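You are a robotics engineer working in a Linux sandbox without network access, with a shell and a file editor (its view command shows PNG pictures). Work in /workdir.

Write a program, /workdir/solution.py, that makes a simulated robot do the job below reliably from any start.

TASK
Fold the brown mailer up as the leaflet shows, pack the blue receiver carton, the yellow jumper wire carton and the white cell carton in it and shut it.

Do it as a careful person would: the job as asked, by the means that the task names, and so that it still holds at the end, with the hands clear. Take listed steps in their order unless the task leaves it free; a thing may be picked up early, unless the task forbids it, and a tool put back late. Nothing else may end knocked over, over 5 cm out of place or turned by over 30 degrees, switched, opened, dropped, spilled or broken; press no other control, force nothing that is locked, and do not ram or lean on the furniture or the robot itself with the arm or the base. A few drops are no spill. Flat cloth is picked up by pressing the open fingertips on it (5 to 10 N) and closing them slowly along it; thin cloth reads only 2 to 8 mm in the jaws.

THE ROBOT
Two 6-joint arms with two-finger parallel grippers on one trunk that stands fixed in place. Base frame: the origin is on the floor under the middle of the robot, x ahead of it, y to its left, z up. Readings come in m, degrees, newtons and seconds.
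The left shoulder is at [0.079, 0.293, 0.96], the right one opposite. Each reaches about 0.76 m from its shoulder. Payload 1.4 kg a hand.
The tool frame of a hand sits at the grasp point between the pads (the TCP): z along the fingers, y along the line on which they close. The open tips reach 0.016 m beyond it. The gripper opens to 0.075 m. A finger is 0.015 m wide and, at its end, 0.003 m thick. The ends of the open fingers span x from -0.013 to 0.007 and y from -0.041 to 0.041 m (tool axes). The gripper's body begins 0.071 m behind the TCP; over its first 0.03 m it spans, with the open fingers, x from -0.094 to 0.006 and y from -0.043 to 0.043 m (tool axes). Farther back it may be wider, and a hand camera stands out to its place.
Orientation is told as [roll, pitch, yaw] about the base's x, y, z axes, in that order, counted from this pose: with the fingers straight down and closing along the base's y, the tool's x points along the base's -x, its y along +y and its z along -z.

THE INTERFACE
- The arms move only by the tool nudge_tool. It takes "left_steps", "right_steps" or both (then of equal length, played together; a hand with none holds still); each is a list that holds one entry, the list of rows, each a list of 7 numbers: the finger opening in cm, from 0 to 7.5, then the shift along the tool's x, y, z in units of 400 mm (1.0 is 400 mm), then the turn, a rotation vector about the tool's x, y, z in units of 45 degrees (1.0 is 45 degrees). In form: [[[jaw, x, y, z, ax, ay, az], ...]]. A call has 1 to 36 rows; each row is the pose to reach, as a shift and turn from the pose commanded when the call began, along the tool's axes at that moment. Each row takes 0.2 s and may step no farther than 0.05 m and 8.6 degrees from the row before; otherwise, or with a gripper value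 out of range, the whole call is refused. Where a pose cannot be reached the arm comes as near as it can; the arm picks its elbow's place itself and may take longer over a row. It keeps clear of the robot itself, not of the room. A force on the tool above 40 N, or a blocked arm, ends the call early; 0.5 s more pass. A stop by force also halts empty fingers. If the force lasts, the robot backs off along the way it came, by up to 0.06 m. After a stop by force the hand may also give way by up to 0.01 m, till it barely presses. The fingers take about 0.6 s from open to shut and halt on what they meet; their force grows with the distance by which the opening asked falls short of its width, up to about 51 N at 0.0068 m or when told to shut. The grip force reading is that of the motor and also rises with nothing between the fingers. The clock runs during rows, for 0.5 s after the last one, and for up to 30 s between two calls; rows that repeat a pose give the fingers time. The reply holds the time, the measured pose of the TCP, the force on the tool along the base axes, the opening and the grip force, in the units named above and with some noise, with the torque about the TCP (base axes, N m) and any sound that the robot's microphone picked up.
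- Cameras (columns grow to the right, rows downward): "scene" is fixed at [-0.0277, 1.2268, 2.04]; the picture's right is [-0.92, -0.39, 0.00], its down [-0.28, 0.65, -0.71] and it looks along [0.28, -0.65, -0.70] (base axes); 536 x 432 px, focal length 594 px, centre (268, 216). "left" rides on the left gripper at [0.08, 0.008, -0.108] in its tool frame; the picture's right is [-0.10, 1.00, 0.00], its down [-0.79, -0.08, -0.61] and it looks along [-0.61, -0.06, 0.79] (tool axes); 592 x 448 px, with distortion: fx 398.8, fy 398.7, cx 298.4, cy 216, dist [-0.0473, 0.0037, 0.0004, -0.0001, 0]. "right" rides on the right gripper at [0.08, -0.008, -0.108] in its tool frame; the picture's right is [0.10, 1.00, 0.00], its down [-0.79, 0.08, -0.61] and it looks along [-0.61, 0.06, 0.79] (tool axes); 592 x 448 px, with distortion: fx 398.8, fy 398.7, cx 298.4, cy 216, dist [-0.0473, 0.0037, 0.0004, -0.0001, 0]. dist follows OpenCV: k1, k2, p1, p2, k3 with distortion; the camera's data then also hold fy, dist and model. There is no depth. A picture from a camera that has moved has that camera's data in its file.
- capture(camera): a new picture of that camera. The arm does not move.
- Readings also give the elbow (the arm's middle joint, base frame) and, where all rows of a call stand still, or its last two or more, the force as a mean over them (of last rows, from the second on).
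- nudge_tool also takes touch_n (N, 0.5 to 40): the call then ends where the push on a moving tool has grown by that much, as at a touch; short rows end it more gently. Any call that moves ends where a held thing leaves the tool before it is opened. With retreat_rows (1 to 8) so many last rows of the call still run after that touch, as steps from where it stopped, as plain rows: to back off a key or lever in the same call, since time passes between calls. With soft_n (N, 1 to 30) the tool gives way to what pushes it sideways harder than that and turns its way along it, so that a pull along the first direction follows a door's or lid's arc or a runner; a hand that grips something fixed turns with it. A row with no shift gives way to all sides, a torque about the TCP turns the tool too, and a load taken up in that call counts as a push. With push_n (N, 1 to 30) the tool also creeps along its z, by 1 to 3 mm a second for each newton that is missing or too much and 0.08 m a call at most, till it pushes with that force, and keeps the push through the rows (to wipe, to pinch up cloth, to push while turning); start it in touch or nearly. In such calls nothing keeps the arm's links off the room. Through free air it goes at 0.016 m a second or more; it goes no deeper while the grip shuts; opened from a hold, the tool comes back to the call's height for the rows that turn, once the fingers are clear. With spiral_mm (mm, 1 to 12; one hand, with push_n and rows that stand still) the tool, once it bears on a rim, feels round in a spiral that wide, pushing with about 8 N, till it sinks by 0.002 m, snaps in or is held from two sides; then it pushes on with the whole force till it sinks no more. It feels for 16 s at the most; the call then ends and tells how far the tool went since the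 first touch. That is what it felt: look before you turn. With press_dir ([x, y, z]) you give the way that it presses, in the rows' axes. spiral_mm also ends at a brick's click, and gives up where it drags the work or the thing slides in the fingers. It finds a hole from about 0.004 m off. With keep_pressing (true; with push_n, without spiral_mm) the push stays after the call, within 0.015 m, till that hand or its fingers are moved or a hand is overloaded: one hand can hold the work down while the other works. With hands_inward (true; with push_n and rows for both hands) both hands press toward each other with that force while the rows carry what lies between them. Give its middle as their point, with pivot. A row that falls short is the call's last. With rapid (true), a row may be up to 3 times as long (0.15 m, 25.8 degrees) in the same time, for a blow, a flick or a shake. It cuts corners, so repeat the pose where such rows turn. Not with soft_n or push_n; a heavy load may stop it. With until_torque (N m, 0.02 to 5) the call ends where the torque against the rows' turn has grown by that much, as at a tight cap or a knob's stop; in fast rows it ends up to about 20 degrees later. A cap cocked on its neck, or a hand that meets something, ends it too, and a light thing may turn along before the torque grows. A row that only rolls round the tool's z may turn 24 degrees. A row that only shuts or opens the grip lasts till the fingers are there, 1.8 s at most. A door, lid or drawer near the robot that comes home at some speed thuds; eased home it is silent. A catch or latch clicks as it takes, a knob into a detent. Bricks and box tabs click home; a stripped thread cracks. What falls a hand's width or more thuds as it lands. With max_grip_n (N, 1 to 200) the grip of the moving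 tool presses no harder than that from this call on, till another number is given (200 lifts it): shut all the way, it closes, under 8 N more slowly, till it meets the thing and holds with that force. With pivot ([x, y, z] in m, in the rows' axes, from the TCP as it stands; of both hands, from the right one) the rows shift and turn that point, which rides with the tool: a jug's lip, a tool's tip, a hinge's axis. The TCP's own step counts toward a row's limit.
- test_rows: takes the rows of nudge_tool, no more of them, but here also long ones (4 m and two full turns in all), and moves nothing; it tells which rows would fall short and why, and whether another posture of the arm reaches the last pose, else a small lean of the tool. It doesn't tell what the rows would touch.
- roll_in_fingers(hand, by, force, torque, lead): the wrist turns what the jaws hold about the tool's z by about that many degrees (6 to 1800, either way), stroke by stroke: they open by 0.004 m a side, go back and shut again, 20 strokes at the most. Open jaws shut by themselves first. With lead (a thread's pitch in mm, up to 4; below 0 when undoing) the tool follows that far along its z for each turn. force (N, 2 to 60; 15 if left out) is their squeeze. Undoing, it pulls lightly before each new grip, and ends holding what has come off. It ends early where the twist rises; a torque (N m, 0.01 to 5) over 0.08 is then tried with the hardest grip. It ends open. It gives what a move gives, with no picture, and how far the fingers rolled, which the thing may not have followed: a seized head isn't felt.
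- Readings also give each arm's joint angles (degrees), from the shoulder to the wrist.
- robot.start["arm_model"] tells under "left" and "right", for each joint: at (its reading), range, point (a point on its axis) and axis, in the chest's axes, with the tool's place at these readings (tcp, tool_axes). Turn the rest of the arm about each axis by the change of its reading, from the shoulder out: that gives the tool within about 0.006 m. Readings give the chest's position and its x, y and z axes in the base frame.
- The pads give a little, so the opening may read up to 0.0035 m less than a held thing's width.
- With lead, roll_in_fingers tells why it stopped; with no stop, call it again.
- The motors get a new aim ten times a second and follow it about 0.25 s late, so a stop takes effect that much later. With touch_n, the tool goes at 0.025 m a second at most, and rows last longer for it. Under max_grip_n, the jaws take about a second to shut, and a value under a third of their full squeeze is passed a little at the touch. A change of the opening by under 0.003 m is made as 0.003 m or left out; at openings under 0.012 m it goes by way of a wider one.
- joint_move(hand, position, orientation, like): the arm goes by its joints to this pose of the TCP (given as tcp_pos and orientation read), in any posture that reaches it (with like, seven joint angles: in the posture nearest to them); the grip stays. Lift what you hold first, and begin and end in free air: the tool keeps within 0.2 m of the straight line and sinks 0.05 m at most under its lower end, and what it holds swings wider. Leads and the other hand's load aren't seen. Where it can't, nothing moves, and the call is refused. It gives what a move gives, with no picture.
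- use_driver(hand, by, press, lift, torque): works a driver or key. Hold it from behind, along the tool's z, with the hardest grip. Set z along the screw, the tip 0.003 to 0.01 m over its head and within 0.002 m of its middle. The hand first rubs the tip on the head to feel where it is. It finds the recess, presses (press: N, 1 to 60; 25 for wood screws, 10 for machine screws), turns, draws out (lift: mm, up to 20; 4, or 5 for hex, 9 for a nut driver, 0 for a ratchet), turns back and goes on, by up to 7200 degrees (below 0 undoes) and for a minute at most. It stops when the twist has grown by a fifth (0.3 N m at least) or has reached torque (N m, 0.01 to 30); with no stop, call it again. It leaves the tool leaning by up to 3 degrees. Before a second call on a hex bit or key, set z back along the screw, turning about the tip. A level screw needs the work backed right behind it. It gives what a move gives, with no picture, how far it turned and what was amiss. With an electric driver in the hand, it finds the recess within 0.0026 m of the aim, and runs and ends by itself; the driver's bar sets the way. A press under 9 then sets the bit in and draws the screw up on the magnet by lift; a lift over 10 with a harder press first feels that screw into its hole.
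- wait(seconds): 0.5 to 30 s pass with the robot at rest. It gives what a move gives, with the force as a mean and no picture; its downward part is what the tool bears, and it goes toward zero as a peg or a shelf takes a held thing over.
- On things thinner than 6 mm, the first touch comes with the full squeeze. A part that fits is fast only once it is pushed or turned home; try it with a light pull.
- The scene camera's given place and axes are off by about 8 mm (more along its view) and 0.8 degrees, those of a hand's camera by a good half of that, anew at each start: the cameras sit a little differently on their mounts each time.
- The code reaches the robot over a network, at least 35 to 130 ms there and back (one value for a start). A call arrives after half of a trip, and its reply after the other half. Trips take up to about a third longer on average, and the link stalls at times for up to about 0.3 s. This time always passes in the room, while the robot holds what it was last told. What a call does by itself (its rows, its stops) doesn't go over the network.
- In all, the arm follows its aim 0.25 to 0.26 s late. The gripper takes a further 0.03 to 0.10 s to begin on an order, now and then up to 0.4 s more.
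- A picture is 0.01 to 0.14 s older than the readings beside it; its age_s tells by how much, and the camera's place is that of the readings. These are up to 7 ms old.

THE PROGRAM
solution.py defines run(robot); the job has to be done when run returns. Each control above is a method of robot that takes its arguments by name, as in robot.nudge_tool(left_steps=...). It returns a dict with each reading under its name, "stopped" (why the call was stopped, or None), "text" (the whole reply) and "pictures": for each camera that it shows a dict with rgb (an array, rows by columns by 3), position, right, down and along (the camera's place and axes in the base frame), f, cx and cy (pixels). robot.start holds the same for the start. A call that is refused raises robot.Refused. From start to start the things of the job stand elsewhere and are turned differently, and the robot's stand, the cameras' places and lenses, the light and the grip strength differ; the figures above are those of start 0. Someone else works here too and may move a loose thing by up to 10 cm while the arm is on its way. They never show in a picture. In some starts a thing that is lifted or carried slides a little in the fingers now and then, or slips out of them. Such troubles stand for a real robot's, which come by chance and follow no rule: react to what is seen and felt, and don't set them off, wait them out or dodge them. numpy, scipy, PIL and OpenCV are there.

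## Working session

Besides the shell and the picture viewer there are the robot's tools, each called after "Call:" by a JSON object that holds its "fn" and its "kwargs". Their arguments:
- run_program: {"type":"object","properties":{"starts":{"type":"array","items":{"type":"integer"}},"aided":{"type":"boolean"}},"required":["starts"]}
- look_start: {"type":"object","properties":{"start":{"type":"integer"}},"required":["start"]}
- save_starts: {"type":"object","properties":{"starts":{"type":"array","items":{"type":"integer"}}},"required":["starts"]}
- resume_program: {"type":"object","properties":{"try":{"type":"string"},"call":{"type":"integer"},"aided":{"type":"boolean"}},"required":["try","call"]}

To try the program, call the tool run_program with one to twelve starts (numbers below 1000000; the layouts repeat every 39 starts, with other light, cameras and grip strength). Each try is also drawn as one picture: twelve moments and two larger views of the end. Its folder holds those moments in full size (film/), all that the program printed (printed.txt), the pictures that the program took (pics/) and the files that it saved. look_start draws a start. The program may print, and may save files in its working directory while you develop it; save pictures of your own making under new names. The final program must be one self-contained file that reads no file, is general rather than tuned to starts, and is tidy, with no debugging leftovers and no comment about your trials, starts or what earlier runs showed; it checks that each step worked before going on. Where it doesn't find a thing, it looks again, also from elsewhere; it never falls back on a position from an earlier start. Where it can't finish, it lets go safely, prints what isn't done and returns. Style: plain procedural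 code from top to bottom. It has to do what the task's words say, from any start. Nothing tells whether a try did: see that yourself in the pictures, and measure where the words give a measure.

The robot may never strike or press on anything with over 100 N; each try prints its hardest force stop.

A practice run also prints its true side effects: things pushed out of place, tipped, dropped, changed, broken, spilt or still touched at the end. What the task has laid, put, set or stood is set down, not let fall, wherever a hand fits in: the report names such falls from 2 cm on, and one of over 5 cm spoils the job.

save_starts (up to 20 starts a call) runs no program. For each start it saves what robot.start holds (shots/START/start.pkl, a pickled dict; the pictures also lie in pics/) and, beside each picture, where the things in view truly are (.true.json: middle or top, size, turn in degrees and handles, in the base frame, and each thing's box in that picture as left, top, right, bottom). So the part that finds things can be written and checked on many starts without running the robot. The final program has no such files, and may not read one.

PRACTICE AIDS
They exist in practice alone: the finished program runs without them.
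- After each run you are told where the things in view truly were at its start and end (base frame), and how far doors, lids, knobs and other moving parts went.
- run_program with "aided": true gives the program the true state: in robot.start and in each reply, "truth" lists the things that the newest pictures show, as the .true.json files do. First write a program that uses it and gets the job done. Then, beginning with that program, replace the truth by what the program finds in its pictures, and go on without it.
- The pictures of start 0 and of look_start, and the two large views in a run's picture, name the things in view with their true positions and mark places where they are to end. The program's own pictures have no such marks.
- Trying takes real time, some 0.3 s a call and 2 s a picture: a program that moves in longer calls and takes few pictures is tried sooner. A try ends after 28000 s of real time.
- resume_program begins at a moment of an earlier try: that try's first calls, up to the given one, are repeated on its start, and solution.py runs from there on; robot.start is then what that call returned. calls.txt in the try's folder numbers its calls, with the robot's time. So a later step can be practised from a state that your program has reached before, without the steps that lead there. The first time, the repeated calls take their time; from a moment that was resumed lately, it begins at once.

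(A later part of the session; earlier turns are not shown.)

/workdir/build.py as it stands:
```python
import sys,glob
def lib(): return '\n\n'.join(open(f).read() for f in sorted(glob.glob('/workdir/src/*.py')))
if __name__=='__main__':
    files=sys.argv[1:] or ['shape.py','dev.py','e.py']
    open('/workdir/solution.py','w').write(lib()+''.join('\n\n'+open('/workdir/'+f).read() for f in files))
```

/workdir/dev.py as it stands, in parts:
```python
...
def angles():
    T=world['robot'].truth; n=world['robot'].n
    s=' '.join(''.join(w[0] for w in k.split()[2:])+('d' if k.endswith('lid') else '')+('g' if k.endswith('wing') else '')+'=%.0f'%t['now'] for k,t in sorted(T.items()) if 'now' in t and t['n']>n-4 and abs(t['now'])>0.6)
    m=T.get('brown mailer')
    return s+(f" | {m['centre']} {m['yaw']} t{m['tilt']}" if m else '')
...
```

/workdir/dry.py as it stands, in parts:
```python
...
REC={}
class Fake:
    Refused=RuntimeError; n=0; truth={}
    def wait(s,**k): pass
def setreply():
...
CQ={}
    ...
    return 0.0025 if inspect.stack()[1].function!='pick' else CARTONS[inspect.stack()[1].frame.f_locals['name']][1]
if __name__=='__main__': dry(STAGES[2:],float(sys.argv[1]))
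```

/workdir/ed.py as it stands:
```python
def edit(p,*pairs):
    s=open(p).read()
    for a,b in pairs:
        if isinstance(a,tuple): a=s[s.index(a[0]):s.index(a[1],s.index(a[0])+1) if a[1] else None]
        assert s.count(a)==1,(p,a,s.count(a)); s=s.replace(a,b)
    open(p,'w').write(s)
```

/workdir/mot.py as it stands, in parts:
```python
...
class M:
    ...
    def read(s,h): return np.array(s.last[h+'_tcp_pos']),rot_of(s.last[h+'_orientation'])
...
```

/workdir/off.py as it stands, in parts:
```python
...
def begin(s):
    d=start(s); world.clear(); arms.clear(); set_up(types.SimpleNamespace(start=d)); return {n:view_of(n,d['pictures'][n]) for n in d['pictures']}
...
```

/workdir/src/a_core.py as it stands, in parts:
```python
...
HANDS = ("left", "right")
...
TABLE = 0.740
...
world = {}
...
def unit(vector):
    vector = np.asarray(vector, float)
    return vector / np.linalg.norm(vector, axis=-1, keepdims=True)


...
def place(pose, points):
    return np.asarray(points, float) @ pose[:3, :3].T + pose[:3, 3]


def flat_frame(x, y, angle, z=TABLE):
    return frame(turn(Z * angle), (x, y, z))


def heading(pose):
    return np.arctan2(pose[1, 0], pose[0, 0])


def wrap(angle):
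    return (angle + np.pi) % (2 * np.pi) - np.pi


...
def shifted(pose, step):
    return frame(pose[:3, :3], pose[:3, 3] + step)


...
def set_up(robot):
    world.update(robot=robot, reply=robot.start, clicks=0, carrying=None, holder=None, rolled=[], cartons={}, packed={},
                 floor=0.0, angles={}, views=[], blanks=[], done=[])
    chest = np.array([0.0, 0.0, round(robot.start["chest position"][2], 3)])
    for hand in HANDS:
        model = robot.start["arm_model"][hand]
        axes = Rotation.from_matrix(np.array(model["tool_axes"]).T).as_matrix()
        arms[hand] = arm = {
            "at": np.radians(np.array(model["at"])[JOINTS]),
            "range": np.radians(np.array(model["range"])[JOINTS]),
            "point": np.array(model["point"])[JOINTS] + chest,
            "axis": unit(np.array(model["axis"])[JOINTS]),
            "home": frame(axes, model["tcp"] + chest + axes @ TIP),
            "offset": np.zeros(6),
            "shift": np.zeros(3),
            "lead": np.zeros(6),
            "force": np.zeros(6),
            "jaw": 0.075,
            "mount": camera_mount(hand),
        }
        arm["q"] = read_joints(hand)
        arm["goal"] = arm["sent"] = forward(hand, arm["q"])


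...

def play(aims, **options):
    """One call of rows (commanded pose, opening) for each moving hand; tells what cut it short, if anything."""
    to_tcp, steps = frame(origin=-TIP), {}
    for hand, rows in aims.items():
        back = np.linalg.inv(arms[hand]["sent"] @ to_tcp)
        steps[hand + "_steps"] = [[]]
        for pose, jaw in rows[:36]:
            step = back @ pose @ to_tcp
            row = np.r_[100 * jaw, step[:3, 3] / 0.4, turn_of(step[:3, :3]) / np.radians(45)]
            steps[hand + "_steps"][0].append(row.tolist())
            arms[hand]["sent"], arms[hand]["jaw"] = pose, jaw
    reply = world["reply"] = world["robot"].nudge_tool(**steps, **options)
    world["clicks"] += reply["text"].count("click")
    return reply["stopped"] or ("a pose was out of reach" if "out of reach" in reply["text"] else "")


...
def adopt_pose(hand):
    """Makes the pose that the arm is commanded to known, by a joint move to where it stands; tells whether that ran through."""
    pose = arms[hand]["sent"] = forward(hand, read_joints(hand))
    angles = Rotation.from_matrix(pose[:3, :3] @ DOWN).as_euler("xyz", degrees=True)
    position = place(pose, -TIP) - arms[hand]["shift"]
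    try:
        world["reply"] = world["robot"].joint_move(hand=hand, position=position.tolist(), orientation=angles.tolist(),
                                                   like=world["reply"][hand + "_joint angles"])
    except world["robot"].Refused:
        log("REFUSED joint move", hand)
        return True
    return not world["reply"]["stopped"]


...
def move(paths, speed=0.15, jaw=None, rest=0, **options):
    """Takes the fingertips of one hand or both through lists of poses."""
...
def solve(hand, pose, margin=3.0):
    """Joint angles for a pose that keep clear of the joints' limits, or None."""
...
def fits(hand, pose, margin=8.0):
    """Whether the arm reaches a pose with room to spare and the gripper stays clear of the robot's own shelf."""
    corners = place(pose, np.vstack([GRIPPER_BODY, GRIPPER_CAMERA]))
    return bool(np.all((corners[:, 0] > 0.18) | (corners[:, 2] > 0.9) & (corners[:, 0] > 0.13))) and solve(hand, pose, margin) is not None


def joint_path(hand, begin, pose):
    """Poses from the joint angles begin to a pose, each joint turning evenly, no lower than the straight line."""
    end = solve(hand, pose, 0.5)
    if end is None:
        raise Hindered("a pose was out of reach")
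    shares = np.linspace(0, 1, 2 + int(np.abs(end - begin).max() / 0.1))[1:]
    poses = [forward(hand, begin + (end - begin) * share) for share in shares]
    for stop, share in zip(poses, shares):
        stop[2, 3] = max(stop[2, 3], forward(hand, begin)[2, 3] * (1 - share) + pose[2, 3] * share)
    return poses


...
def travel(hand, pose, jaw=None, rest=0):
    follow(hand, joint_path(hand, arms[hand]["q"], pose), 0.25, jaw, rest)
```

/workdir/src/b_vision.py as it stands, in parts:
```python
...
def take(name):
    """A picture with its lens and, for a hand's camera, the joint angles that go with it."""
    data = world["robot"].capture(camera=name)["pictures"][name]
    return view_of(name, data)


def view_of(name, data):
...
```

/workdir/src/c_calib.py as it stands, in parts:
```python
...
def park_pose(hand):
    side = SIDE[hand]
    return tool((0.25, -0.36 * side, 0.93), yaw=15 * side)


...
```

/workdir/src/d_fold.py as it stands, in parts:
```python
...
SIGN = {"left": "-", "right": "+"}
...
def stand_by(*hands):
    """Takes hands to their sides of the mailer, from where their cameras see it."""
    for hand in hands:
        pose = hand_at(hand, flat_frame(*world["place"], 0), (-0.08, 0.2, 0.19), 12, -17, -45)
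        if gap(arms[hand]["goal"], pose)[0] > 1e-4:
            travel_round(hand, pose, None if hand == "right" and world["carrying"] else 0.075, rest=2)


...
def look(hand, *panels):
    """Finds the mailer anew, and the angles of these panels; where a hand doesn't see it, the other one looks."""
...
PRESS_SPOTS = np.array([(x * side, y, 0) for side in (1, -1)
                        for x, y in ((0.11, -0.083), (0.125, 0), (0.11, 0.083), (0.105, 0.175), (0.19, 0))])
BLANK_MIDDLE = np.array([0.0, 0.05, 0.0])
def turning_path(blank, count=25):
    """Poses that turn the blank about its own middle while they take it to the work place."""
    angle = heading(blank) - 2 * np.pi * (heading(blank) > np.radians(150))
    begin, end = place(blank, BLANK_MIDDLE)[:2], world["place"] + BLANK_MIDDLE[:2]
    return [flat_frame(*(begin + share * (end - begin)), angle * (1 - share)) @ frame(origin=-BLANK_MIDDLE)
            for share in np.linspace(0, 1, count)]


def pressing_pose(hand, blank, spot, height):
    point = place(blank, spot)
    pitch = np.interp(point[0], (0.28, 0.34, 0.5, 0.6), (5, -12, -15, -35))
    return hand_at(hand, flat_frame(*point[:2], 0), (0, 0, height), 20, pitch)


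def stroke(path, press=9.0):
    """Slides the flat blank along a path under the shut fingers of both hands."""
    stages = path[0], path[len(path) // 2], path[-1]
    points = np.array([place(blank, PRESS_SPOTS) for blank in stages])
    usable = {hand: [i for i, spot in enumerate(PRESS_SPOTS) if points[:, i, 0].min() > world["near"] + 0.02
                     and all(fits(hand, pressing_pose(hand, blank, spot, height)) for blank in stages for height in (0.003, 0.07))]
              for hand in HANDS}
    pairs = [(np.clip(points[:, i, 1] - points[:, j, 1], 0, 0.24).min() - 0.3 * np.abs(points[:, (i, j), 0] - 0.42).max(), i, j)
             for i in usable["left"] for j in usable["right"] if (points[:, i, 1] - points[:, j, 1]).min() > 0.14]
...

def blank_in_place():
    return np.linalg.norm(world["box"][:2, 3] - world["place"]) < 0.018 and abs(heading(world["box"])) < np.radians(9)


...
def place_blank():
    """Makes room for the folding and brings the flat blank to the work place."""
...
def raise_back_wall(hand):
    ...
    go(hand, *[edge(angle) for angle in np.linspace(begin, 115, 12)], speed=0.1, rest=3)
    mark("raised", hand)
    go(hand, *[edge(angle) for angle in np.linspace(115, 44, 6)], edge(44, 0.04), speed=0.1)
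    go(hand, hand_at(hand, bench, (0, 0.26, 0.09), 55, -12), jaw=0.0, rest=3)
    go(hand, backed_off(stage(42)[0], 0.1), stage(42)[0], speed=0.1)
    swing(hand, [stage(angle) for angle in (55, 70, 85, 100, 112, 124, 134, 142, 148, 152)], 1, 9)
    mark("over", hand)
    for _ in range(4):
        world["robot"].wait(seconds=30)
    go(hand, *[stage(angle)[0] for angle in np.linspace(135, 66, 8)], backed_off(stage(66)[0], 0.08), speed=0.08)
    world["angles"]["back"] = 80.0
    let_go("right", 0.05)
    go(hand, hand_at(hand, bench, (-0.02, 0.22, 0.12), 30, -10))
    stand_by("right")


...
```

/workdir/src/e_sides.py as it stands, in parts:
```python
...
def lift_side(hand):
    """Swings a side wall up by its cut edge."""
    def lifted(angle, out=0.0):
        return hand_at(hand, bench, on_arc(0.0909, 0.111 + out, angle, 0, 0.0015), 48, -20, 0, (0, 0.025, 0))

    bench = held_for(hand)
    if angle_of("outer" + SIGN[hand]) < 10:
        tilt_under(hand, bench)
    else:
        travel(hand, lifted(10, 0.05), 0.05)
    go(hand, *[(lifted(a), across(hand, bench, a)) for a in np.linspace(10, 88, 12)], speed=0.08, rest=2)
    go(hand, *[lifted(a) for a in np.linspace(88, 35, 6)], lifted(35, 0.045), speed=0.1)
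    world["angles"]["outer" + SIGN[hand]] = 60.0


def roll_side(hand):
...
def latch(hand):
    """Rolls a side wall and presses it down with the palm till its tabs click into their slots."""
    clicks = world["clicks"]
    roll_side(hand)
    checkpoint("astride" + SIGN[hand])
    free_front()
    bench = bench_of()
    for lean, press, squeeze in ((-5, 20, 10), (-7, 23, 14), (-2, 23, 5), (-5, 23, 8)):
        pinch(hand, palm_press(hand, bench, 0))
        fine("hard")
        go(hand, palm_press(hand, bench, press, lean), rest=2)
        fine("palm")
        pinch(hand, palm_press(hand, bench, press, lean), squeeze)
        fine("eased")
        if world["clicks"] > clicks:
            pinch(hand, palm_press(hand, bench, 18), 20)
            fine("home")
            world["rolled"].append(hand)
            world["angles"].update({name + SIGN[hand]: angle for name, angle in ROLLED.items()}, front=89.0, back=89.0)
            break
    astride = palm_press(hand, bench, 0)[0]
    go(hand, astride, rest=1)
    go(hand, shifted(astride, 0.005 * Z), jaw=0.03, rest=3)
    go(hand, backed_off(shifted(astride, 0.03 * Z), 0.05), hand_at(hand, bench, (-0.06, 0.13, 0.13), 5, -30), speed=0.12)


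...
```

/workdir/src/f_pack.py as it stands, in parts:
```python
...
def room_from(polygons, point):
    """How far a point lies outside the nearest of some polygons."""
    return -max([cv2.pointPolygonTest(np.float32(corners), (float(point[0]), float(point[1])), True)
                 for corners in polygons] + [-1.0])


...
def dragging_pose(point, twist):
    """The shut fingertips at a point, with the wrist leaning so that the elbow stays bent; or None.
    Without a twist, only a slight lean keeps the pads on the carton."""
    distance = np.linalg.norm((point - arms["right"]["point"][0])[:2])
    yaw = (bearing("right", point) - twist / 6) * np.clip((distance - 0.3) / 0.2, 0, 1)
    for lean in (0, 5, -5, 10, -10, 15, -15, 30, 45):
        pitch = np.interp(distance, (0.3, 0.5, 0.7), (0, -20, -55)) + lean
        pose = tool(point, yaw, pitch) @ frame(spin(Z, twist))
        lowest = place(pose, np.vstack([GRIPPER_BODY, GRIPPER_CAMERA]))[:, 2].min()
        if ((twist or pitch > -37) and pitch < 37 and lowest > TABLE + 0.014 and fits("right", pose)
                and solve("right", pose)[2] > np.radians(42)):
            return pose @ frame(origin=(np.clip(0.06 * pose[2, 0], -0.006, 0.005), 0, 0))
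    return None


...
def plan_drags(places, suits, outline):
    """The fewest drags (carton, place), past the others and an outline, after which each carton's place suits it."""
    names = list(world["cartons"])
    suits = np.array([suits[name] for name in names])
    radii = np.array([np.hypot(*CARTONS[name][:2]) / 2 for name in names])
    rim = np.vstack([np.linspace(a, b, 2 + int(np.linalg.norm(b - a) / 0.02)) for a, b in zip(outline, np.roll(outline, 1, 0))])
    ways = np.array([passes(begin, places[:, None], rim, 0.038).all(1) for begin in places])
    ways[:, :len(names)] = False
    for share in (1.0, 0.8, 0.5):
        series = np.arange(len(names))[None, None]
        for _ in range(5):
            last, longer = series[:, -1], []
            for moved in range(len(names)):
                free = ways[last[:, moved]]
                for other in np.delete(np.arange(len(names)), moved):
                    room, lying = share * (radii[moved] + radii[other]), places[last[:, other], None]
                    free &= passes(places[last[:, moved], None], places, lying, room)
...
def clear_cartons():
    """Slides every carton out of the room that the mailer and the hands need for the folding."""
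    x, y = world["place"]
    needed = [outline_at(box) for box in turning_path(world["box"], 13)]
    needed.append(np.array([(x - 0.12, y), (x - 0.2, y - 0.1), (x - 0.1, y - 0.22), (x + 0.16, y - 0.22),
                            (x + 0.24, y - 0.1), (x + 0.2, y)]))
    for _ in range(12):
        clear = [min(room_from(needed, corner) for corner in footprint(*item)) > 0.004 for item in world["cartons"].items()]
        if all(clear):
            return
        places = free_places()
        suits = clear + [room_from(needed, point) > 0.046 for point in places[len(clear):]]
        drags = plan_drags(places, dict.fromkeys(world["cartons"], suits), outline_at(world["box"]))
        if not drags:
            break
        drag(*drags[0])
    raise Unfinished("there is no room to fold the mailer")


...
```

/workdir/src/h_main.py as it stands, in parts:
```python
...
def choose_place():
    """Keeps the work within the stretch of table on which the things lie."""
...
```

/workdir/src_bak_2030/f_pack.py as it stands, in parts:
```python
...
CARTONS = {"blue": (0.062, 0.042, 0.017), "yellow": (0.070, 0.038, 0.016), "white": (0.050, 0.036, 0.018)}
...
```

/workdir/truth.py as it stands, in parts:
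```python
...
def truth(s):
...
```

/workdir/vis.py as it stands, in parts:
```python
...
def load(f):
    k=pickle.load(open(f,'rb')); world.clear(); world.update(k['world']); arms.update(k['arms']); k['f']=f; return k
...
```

```bash
cd /workdir; cat > /tmp/p2.py <<'E'
import sys,re; sys.path.insert(0,'/workdir')
from ed import edit
edit('src/a_core.py',
 ('''def play(aims, **options):''','''def ask(control, **arguments):
    """Calls one of the robot's controls and counts the clicks that were heard."""
    reply = getattr(world["robot"], control)(**arguments)
    world["clicks"] += reply["text"].count("click")
    return reply


def play(aims, **options):'''),
 ('''world["robot"].nudge_tool(**steps, **options)
    world["clicks"] += reply["text"].count("click")
''','''ask("nudge_tool", **steps, **options)
'''),
 ('''world["robot"].joint_move(hand=hand, position=position.tolist(), orientation=angles.tolist(),
                                                   like=''','''ask("joint_move", hand=hand, position=position.tolist(), orientation=angles.tolist(),
                             like='''))
edit('src/b_vision.py',('''    data = world["robot"].capture(camera=name)["pictures"][name]
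    return view_of(name, data)
''','''    return view_of(name, ask("capture", camera=name)["pictures"][name])
'''))
for f in ('d_fold','e_sides','g_lid'):
    p=f'src/{f}.py'; s=open(p).read(); open(p,'w').write(s.replace('world["robot"].wait(','ask("wait", '))
edit('src/e_sides.py',
 ('''    clicks = world["clicks"]
''',''),
 ('''if world["clicks"] > clicks:''','''if world["clicks"]:'''),
 ('''    world["angles"]["outer" + SIGN[hand]] = 60.0
''','''    world["angles"]["outer" + SIGN[hand]] = 60.0
    world["clicks"] = 0
'''))
edit('src/f_pack.py',
 ('''    ways[:, :len(names)] = False
''','''    ways &= cdist(places, places) > 0.015
    ways[:, :len(names)] = False
'''),
 ('room_from(needed, point) > 0.046','room_from(needed, point) > 0.048'))
edit('src/d_fold.py',
 (('def stroke(path, press=9.0):','def blank_in_place'),'''def spots_for(path):
    """A spot of the blank for each hand, as far apart as the hands can follow along a path; or None."""
    stages = path[0], path[len(path) // 2], path[-1]
    points = np.array([place(blank, PRESS_SPOTS) for blank in stages])
    usable = {hand: [i for i, spot in enumerate(PRESS_SPOTS) if points[:, i, 0].min() > world["near"] + 0.02
                     and all(fits(hand, pressing_pose(hand, blank, spot, height)) for blank in stages for height in (0.003, 0.07))]
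              for hand in HANDS}
    pairs = [(np.clip(points[:, i, 1] - points[:, j, 1], 0, 0.24).min() - 0.3 * np.abs(points[:, (i, j), 0] - 0.42).max(), i, j)
             for i in usable["left"] for j in usable["right"] if (points[:, i, 1] - points[:, j, 1]).min() > 0.14]
    return dict(zip(HANDS, PRESS_SPOTS[list(max(pairs)[1:])])) if pairs else None


def stroke(path, spots, press=9.0):
    """Slides the flat blank along a path under shut fingers that press on spots of it."""
    def at(hand, blank, height=0.003):
        return pressing_pose(hand, blank, spots[hand], height)

    def pulled(hand, a, b):
        step = (at(hand, b) - at(hand, a))[:3, 3]
        return at(hand, b), press * (0.6 * step / (np.linalg.norm(step) + 1e-4) - Z)

    log("stroke", spots)
    for hand in HANDS:
        travel(hand, *((at(hand, path[0], 0.07), 0.0) if hand in spots else (park_pose(hand),)))
    move({hand: [at(hand, path[0], 0.015)] for hand in spots}, rest=1)
    move({hand: [at(hand, path[0], 0.004), (at(hand, path[0]), -press * Z)] for hand in spots}, 0.04, rest=2)
    move({hand: [pulled(hand, a, b) for a, b in zip(path, path[1:])] for hand in spots}, 0.3, rest=2)
    move({hand: [(at(hand, path[-1]), -2 * Z), at(hand, path[-1], 0.02), at(hand, path[-1], 0.07)] for hand in spots}, 0.08)
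    world["box"] = path[-1]


def turn_blank():
    """As long a stroke toward the work place as both hands can make, or else a straight one with the nearer hand."""
    box = world["box"]
    whole = turning_path(box)
    turns = max(1, np.ceil(abs(wrap(heading(whole[1]) - heading(box))) * 24 / np.radians(48)))
    for count in (turns, turns + 1, 2 * turns + 1):
        path = turning_path(box, int(16 * count + 1))[:17]
        spots = spots_for(path)
        if spots:
            break
    else:
        step = 0.06 * unit(place(whole[-1], BLANK_MIDDLE) - place(box, BLANK_MIDDLE))
        path = [shifted(box, share * step) for share in np.linspace(0, 1, 9)]
        spots = {"left" if box[1, 3] > 0 else "right": np.zeros(3)}
    stroke(path, spots)
    stand_by(*HANDS)
    look("right")


'''))
edit('src/d_fold.py',('''    for hand in HANDS:
        travel(hand, *((at(hand, path[0], 0.07), 0.0) if hand in spots else (park_pose(hand),)))
''','''    for hand in sorted(HANDS, key=lambda hand: hand in spots):
        travel(hand, at(hand, path[0], 0.07) if hand in spots else park_pose(hand), 0.0)
'''))
E
python3 /tmp/p2.py; sed -i 's/    def wait(s,\*\*k): pass/    def wait(s,**k): return {"text":""}/' dry.py; python3 build.py
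cat > o43.py <<'E'
# blank placement on all layouts, also displaced (kinematic)
import sys
ARG=sys.argv[1:]
exec(open('dry.py').read().split("if __name__")[0])
EV=[]
def log(*a):
    if a[0]=='stroke': EV.append(''.join(h[0] for h in a[1]))
def clear_cartons(): pass
rng=np.random.default_rng(int(ARG[0]))
for s in map(int,ARG):
    out=[]
    for k in range(3):
        begin(s); world['robot']=Fake(); REC.clear(); EV.clear(); CQ.clear()
        m,T=truth(s); world['box']=flat_frame(*m); world['cartons']={}
        for n in CARTONS:
            t=[v for k,v in T.items() if k.startswith(n)]
            if t: world['cartons'][n]=flat_frame(*t[0]['centre'][:2],np.radians(t[0]['yaw']+90))
        choose_place()
        a=rng.uniform(0,6.3); d=np.array([abs(np.cos(a))*0.7,np.sin(a),0])*0.1*(k>0); world['box']=shifted(world['box'],d)
        try:
            for h in HANDS: travel(h,park_pose(h))
            place_blank()
        except Exception as e: EV.append('FAIL '+repr(e)[:30]+str(world['box'][:2,3]))
        R=[v for kk,v in REC.items() if 'stroke' in kk]
        out.append(' '.join(EV)+(' J%d A%.3f E%d'%(min(r['J'][0] for r in R),min(r['A'][0] for r in R),min(r['E'][0] for r in R)) if R else ''))
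    print(s,' | '.join(out),flush=True)
E
(python3 o43.py $(seq 0 2 38) > /tmp/a0.txt 2>&1 &) ; timeout 570 python3 o43.py $(seq 1 2 37) > /tmp/a1.txt 2>&1; sleep 15; sort -n /tmp/a0.txt /tmp/a1.txt | cut -c1-220
```

```text
0 lr lr J24 A0.120 E56 | lr lr J23 A0.120 E42 | lr lr J24 A0.120 E56
1 lr lr lr lr J23 A0.120 E54 | lr lr lr lr J23 A0.120 E54 | lr lr lr lr J22 A0.120 E52
2 lr lr J24 A0.120 E54 | lr lr J24 A0.120 E54 | lr lr J23 A0.120 E54
3 lr lr lr J23 A0.120 E55 | lr lr lr J22 A0.120 E38 | lr lr lr J24 A0.120 E55
4 lr lr lr J23 A0.120 E54 | lr lr lr J23 A0.120 E54 | lr lr lr J24 A0.120 E54
5 lr J22 A0.120 E85 | lr J22 A0.120 E101 | lr J23 A0.120 E101
6 lr lr J23 A0.120 E54 | lr lr J23 A0.120 E54 | lr lr J23 A0.120 E54
7 lr lr lr J24 A0.120 E54 | lr lr lr J23 A0.120 E54 | lr lr lr J24 A0.120 E54
8 lr lr J23 A0.120 E56 | lr lr J23 A0.120 E56 | lr lr J23 A0.120 E56
9 lr J23 A0.120 E56 | lr J24 A0.120 E56 | lr J23 A0.120 E81
10 lr lr lr J23 A0.120 E54 | lr lr lr J23 A0.120 E54 | lr lr lr J23 A0.120 E54
11 lr lr J23 A0.120 E55 | lr lr J22 A0.120 E56 | lr lr J23 A0.120 E56
12 lr lr J23 A0.120 E54 | lr lr J23 A0.120 E54 | lr lr J23 A0.120 E54
13 lr lr lr J24 A0.120 E54 | lr lr lr J23 A0.120 E54 | lr lr lr J24 A0.120 E54
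14 lr lr J23 A0.120 E54 | lr lr J23 A0.120 E54 | lr lr J23 A0.120 E54
15 lr lr lr J24 A0.120 E54 | lr lr lr J23 A0.120 E54 | lr lr lr J23 A0.120 E54
16 lr J25 A0.120 E101 | lr J24 A0.120 E78 | lr J24 A0.120 E90
17 lr J23 A0.120 E55 | lr J24 A0.120 E55 | lr J23 A0.120 E55
18 lr lr lr lr J23 A0.120 E54 | lr lr lr lr J23 A0.120 E54 | lr lr lr lr J23 A0.120 E54
19 lr J23 A0.120 E54 | lr J22 A0.120 E42 | lr J23 A0.120 E40
20 lr lr J24 A0.120 E54 | lr lr J23 A0.120 E41 | lr lr J22 A0.120 E39
21 lr lr lr J25 A0.120 E54 | lr lr lr J22 A0.120 E54 | lr lr lr J23 A0.120 E54
22 lr lr lr J23 A0.120 E54 | lr lr lr J23 A0.120 E54 | lr lr lr J23 A0.120 E54
23 lr lr lr J23 A0.120 E49 | lr lr lr J23 A0.120 E56 | lr lr lr J23 A0.120 E56
24 lr lr lr J24 A0.120 E54 | lr lr lr J23 A0.120 E54 | lr lr lr J23 A0.120 E54
25 lr lr J22 A0.120 E56 | lr lr J22 A0.120 E56 | lr lr J22 A0.120 E56
26 lr lr J23 A0.120 E49 | lr lr J23 A0.120 E56 | lr lr J22 A0.120 E56
27 lr lr lr J24 A0.120 E54 | lr lr lr J24 A0.120 E54 | lr lr lr J24 A0.120 E54
28 lr J24 A0.120 E72 | l lr J21 A0.120 E57 | l lr J21 A0.120 E61
29 lr lr lr lr J23 A0.120 E27 | lr lr lr lr lr J24 A0.120 E30 | lr lr lr lr J23 A0.120 E37
30 lr J23 A0.120 E55 | lr l lr J19 A0.120 E53 | lr J24 A0.120 E56
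31 lr lr lr J23 A0.120 E40 | lr lr lr J22 A0.120 E40 | lr lr J24 A0.120 E44
32 lr lr lr J24 A0.120 E56 | lr lr lr J25 A0.120 E56 | lr lr lr J24 A0.120 E56
33 lr J23 A0.120 E55 | lr J23 A0.120 E55 | lr J23 A0.120 E55
34 l lr J21 A0.120 E54 | lr J22 A0.120 E49 | l l lr J19 A0.120 E54
35 lr lr lr J25 A0.120 E56 | lr lr lr J22 A0.120 E48 | lr lr lr J23 A0.120 E56
36 lr J22 A0.120 E47 | lr J22 A0.120 E43 | lr J23 A0.120 E61
37 lr lr lr J23 A0.120 E42 | lr lr lr J22 A0.120 E33 | lr lr lr J23 A0.120 E49
38 lr lr lr J23 A0.120 E56 | lr lr lr J21 A0.120 E32 | lr lr lr J23 A0.120 E56
```

```bash
cd /workdir; cat > /tmp/p3.py <<'E'
import sys,re; sys.path.insert(0,'/workdir')
from ed import edit
edit('src/a_core.py',('''def joint_path(hand, begin, pose):''','''def can_press(hand, pose):
    """Whether a pose fits, with the elbow bent enough to bear a load."""
    return fits(hand, pose) and solve(hand, pose)[2] > np.radians(42)


def joint_path(hand, begin, pose):'''))
edit('src/f_pack.py',('''        if ((twist or pitch > -37) and pitch < 37 and lowest > TABLE + 0.014 and fits("right", pose)
                and solve("right", pose)[2] > np.radians(42)):
''','''        if (twist or pitch > -37) and pitch < 37 and lowest > TABLE + 0.014 and can_press("right", pose):
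'''))
edit('src/d_fold.py',('''                     and all(fits(hand, pressing_pose(hand, blank, spot, height)) for blank in stages for height in (0.003, 0.07))]
''','''                     and all(can_press(hand, pressing_pose(hand, blank, spot, up)) for blank in stages for up in (0.003, 0.07))]
'''))
E
python3 /tmp/p3.py; python3 build.py; (python3 o43.py $(seq 0 2 38) > /tmp/a0.txt 2>&1 &) ; timeout 570 python3 o43.py $(seq 1 2 37) > /tmp/a1.txt 2>&1; sleep 15; sort -n /tmp/a0.txt /tmp/a1.txt | cut -c1-220 | grep -E ' l | r |FAIL|E[23][0-9]|lr lr lr lr lr'; grep -E 'CK found' runs/117_start227/log.txt runs/117_start229/log.txt
```

```text
20 lr lr J24 A0.120 E54 | lr lr J23 A0.120 E41 | l lr lr J21 A0.120 E54
28 lr J24 A0.120 E72 | l lr J21 A0.120 E57 | l lr J21 A0.120 E61
29 lr lr lr lr lr J23 A0.120 E46 | lr lr lr lr lr J24 A0.120 E49 | lr lr lr lr lr J23 A0.120 E49
30 lr J23 A0.120 E55 | lr l lr J19 A0.120 E53 | lr J24 A0.120 E56
31 lr lr l lr J19 A0.120 E56 | lr lr lr J22 A0.120 E67 | lr lr J24 A0.120 E44
34 l lr J21 A0.120 E54 | lr J22 A0.120 E49 | l l lr J19 A0.120 E54
38 lr lr lr J23 A0.120 E56 | l lr lr lr J21 A0.120 E56 | lr lr lr J23 A0.120 E56
runs/117_start227/log.txt:CK found 36
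runs/117_start229/log.txt:CK found 59
```

```bash
cd /workdir; python3 - <<'E'
import glob,re
n=0
for f in sorted(glob.glob('runs/*/log.txt')):
    L=open(f).read().split('\n'); carrying=False
    for l in L:
        if l.startswith('picked'): carrying=True; n+=1
        if l.startswith('down '): carrying=False
        if carrying and l.startswith(('  !','HIND')): print(f,l[:150])
print(n)
E
cat runs/1[01]*/log.txt | grep -E '^picked' | awk '{printf "%s %.3f\n",$2,$3}' | sort | uniq -c; grep -h -E '^look . .*moved' runs/1[01]*/log.txt | sed 's/.*moved//' | tr -d '[]' | awk '{d=sqrt($1*$1+$2*$2); if (d>22) print d}' | wc -l; grep -E 'touch -(1[0-9]|2[0-9])' -l runs/*/log.txt
```

```text
runs/090_start19/log.txt   ! 519  stops so far: 1, the hardest at 40 N
runs/090_start19/log.txt   ! 520  stops so far: 1, the hardest at 40 N
runs/090_start19/log.txt   ! 521  stops so far: 1, the hardest at 40 N
runs/090_start19/log.txt   ! 522  stops so far: 1, the hardest at 40 N
runs/090_start19/log.txt   ! 523  stops so far: 1, the hardest at 40 N
runs/090_start19/log.txt   ! 524  stops so far: 1, the hardest at 40 N
runs/090_start19/log.txt   ! 525  stops so far: 1, the hardest at 40 N
runs/090_start19/log.txt   ! 526  stops so far: 1, the hardest at 40 N
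runs/090_start19/log.txt   ! 527  stops so far: 1, the hardest at 40 N
runs/090_start19/log.txt   ! 528  stops so far: 1, the hardest at 40 N
runs/090_start19/log.txt   ! 529  stops so far: 1, the hardest at 40 N
runs/090_start19/log.txt   ! 530  stops so far: 1, the hardest at 40 N
runs/090_start19/log.txt   ! 531  stops so far: 1, the hardest at 40 N
runs/090_start19/log.txt   ! 598  stops so far: 1, the hardest at 40 N
runs/090_start19/log.txt   ! 599  stops so far: 1, the hardest at 40 N
runs/090_start19/log.txt   ! 600  stops so far: 1, the hardest at 40 N
runs/090_start19/log.txt   ! 601  stops so far: 1, the hardest at 40 N
runs/090_start19/log.txt   ! 602  stops so far: 1, the hardest at 40 N
runs/090_start19/log.txt   ! 603  stops so far: 1, the hardest at 40 N
runs/090_start19/log.txt   ! 604  stops so far: 1, the hardest at 40 N
runs/090_start19/log.txt   ! 605  stops so far: 1, the hardest at 40 N
runs/090_start19/log.txt   ! 606  stops so far: 1, the hardest at 40 N
runs/090_start19/log.txt   ! 607  stops so far: 1, the hardest at 40 N
runs/090_start19/log.txt   ! 608  stops so far: 1, the hardest at 40 N
runs/093_start29/log.txt HINDERED pack the carton isn't in the hand
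runs/093_start29/log.txt HINDERED pack a pose was out of reach
runs/093_start29/log.txt HINDERED pack a pose was out of reach
runs/093_start29/log.txt HINDERED pack a pose was out of reach
runs/093_start29/log.txt HINDERED pack a pose was out of reach
runs/093_start29/log.txt HINDERED pack a pose was out of reach
runs/093_start29/log.txt HINDERED pack a pose was out of reach
runs/093_start29/log.txt HINDERED pack a pose was out of reach
runs/093_start29/log.txt HINDERED pack a pose was out of reach
runs/093_start29/log.txt HINDERED pack a pose was out of reach
runs/093_start29/log.txt HINDERED pack a pose was out of reach
runs/093_start29/log.txt HINDERED pack a pose was out of reach
runs/093_start29/log.txt HINDERED pack a pose was out of reach
runs/093_start29/log.txt HINDERED pack a pose was out of reach
runs/093_start29/log.txt HINDERED pack a pose was out of reach
runs/093_start29/log.txt HINDERED pack a pose was out of reach
140
     27 blue 0.041
     14 white 0.035
     11 white 0.036
     24 yellow 0.037
      3 yellow 0.038
4
runs/099_start7/log.txt
runs/113_start216/log.txt
```

```bash
cd /workdir; python3 - <<'E'
import glob,pickle,numpy as np
# unexplained carton moves: between start and first drag/pick
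for r in sorted(glob.glob('runs/11[37]_*'))+sorted(glob.glob('runs/109_*')):
    prev={}; out=[]
    log=open(r+'/log.txt').read()
    for f in sorted(glob.glob(r+'/k*.pkl'))[:14]:
        d=pickle.load(open(f,'rb'))
        for k,t in d['truth'].items():
            if k.endswith('carton') or k=='brown mailer':
                c=np.array(t['centre'][:2])
                if k in prev and np.linalg.norm(c-prev[k])>0.03:
                    est=d['world']['cartons'].get(k.split()[0]) if k!='brown mailer' else d['world']['box']
                    if est is not None and np.linalg.norm(est[:2,3]-c)>0.035: out.append((k[:6],d['n'],(c-prev[k]).round(3).tolist()))
                prev[k]=c
    print(r[5:],out)
E
```

```text
113_start210 []
113_start211 []
113_start212 []
113_start216 [('blue r', 42, [-0.014, -0.064])]
113_start217 []
113_start218 []
113_start219 []
113_start221 []
117_start216 []
117_start217 []
117_start218 [('blue r', 57, [-0.01, -0.067])]
117_start222 []
117_start223 []
117_start225 []
117_start227 []
117_start228 []
117_start229 []
117_start230 []
117_start231 []
117_start233 []
109_start0 []
109_start10 []
109_start12 []
109_start13 []
109_start20 []
109_start31 []
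```

```bash
cd /workdir && cp -r src src_bak_0335 && ls && cat e.py && python3 build.py && wc -l solution.py src/*.py
```

```text
__pycache__
build.py
cal.pkl
cal1.py
cal2.py
cal3.py
cal4.py
cal5.py
cal6.py
cal_D.pkl
crop.py
dev.py
dry.py
e.py
ed.py
final.py
fit0.pkl
fit0.py
fit1.py
fitcol.py
fitcol2.py
geo.py
gview.py
kin.py
l.sh
last.sh
lg.sh
lib0.py
log.txt
mont.py
mot.py
o1.py
o10.pkl
o10.py
o11.py
o12.py
o13.py
o14.py
o15.py
o16.py
o17.py
o18.py
o2.py
o3.py
o30.py
o31.py
o32.py
o33.py
o34.py
o35.py
o36.py
o37.py
o38.py
o4.py
o40.py
o41.py
o42.py
o43.py
o5.pkl
o5.py
o6.py
o7.pkl
o7.py
o8.py
o9.py
off.py
pics
roll.py
rows.pkl
runs
shape.py
shots
sm.sh
solution.py
src
src_bak_0200
src_bak_0335
src_bak_2030
src_bak_2200
src_bak_2300
src_bak_2350
src_old
start0
summ.py
t1.py
t2.py
tops.py
truth.py
v
vis.py
vis0.py
def run(robot): stages(robot)
  2501 solution.py
   387 src/a_core.py
    43 src/b_0model.py
   202 src/b_vision.py
   189 src/b_wtrack.py
    61 src/b_xcarton.py
   108 src/c_calib.py
   349 src/d_fold.py
   276 src/e_sides.py
   389 src/f_pack.py
   143 src/g_lid.py
    96 src/h_main.py
  4744 total
```

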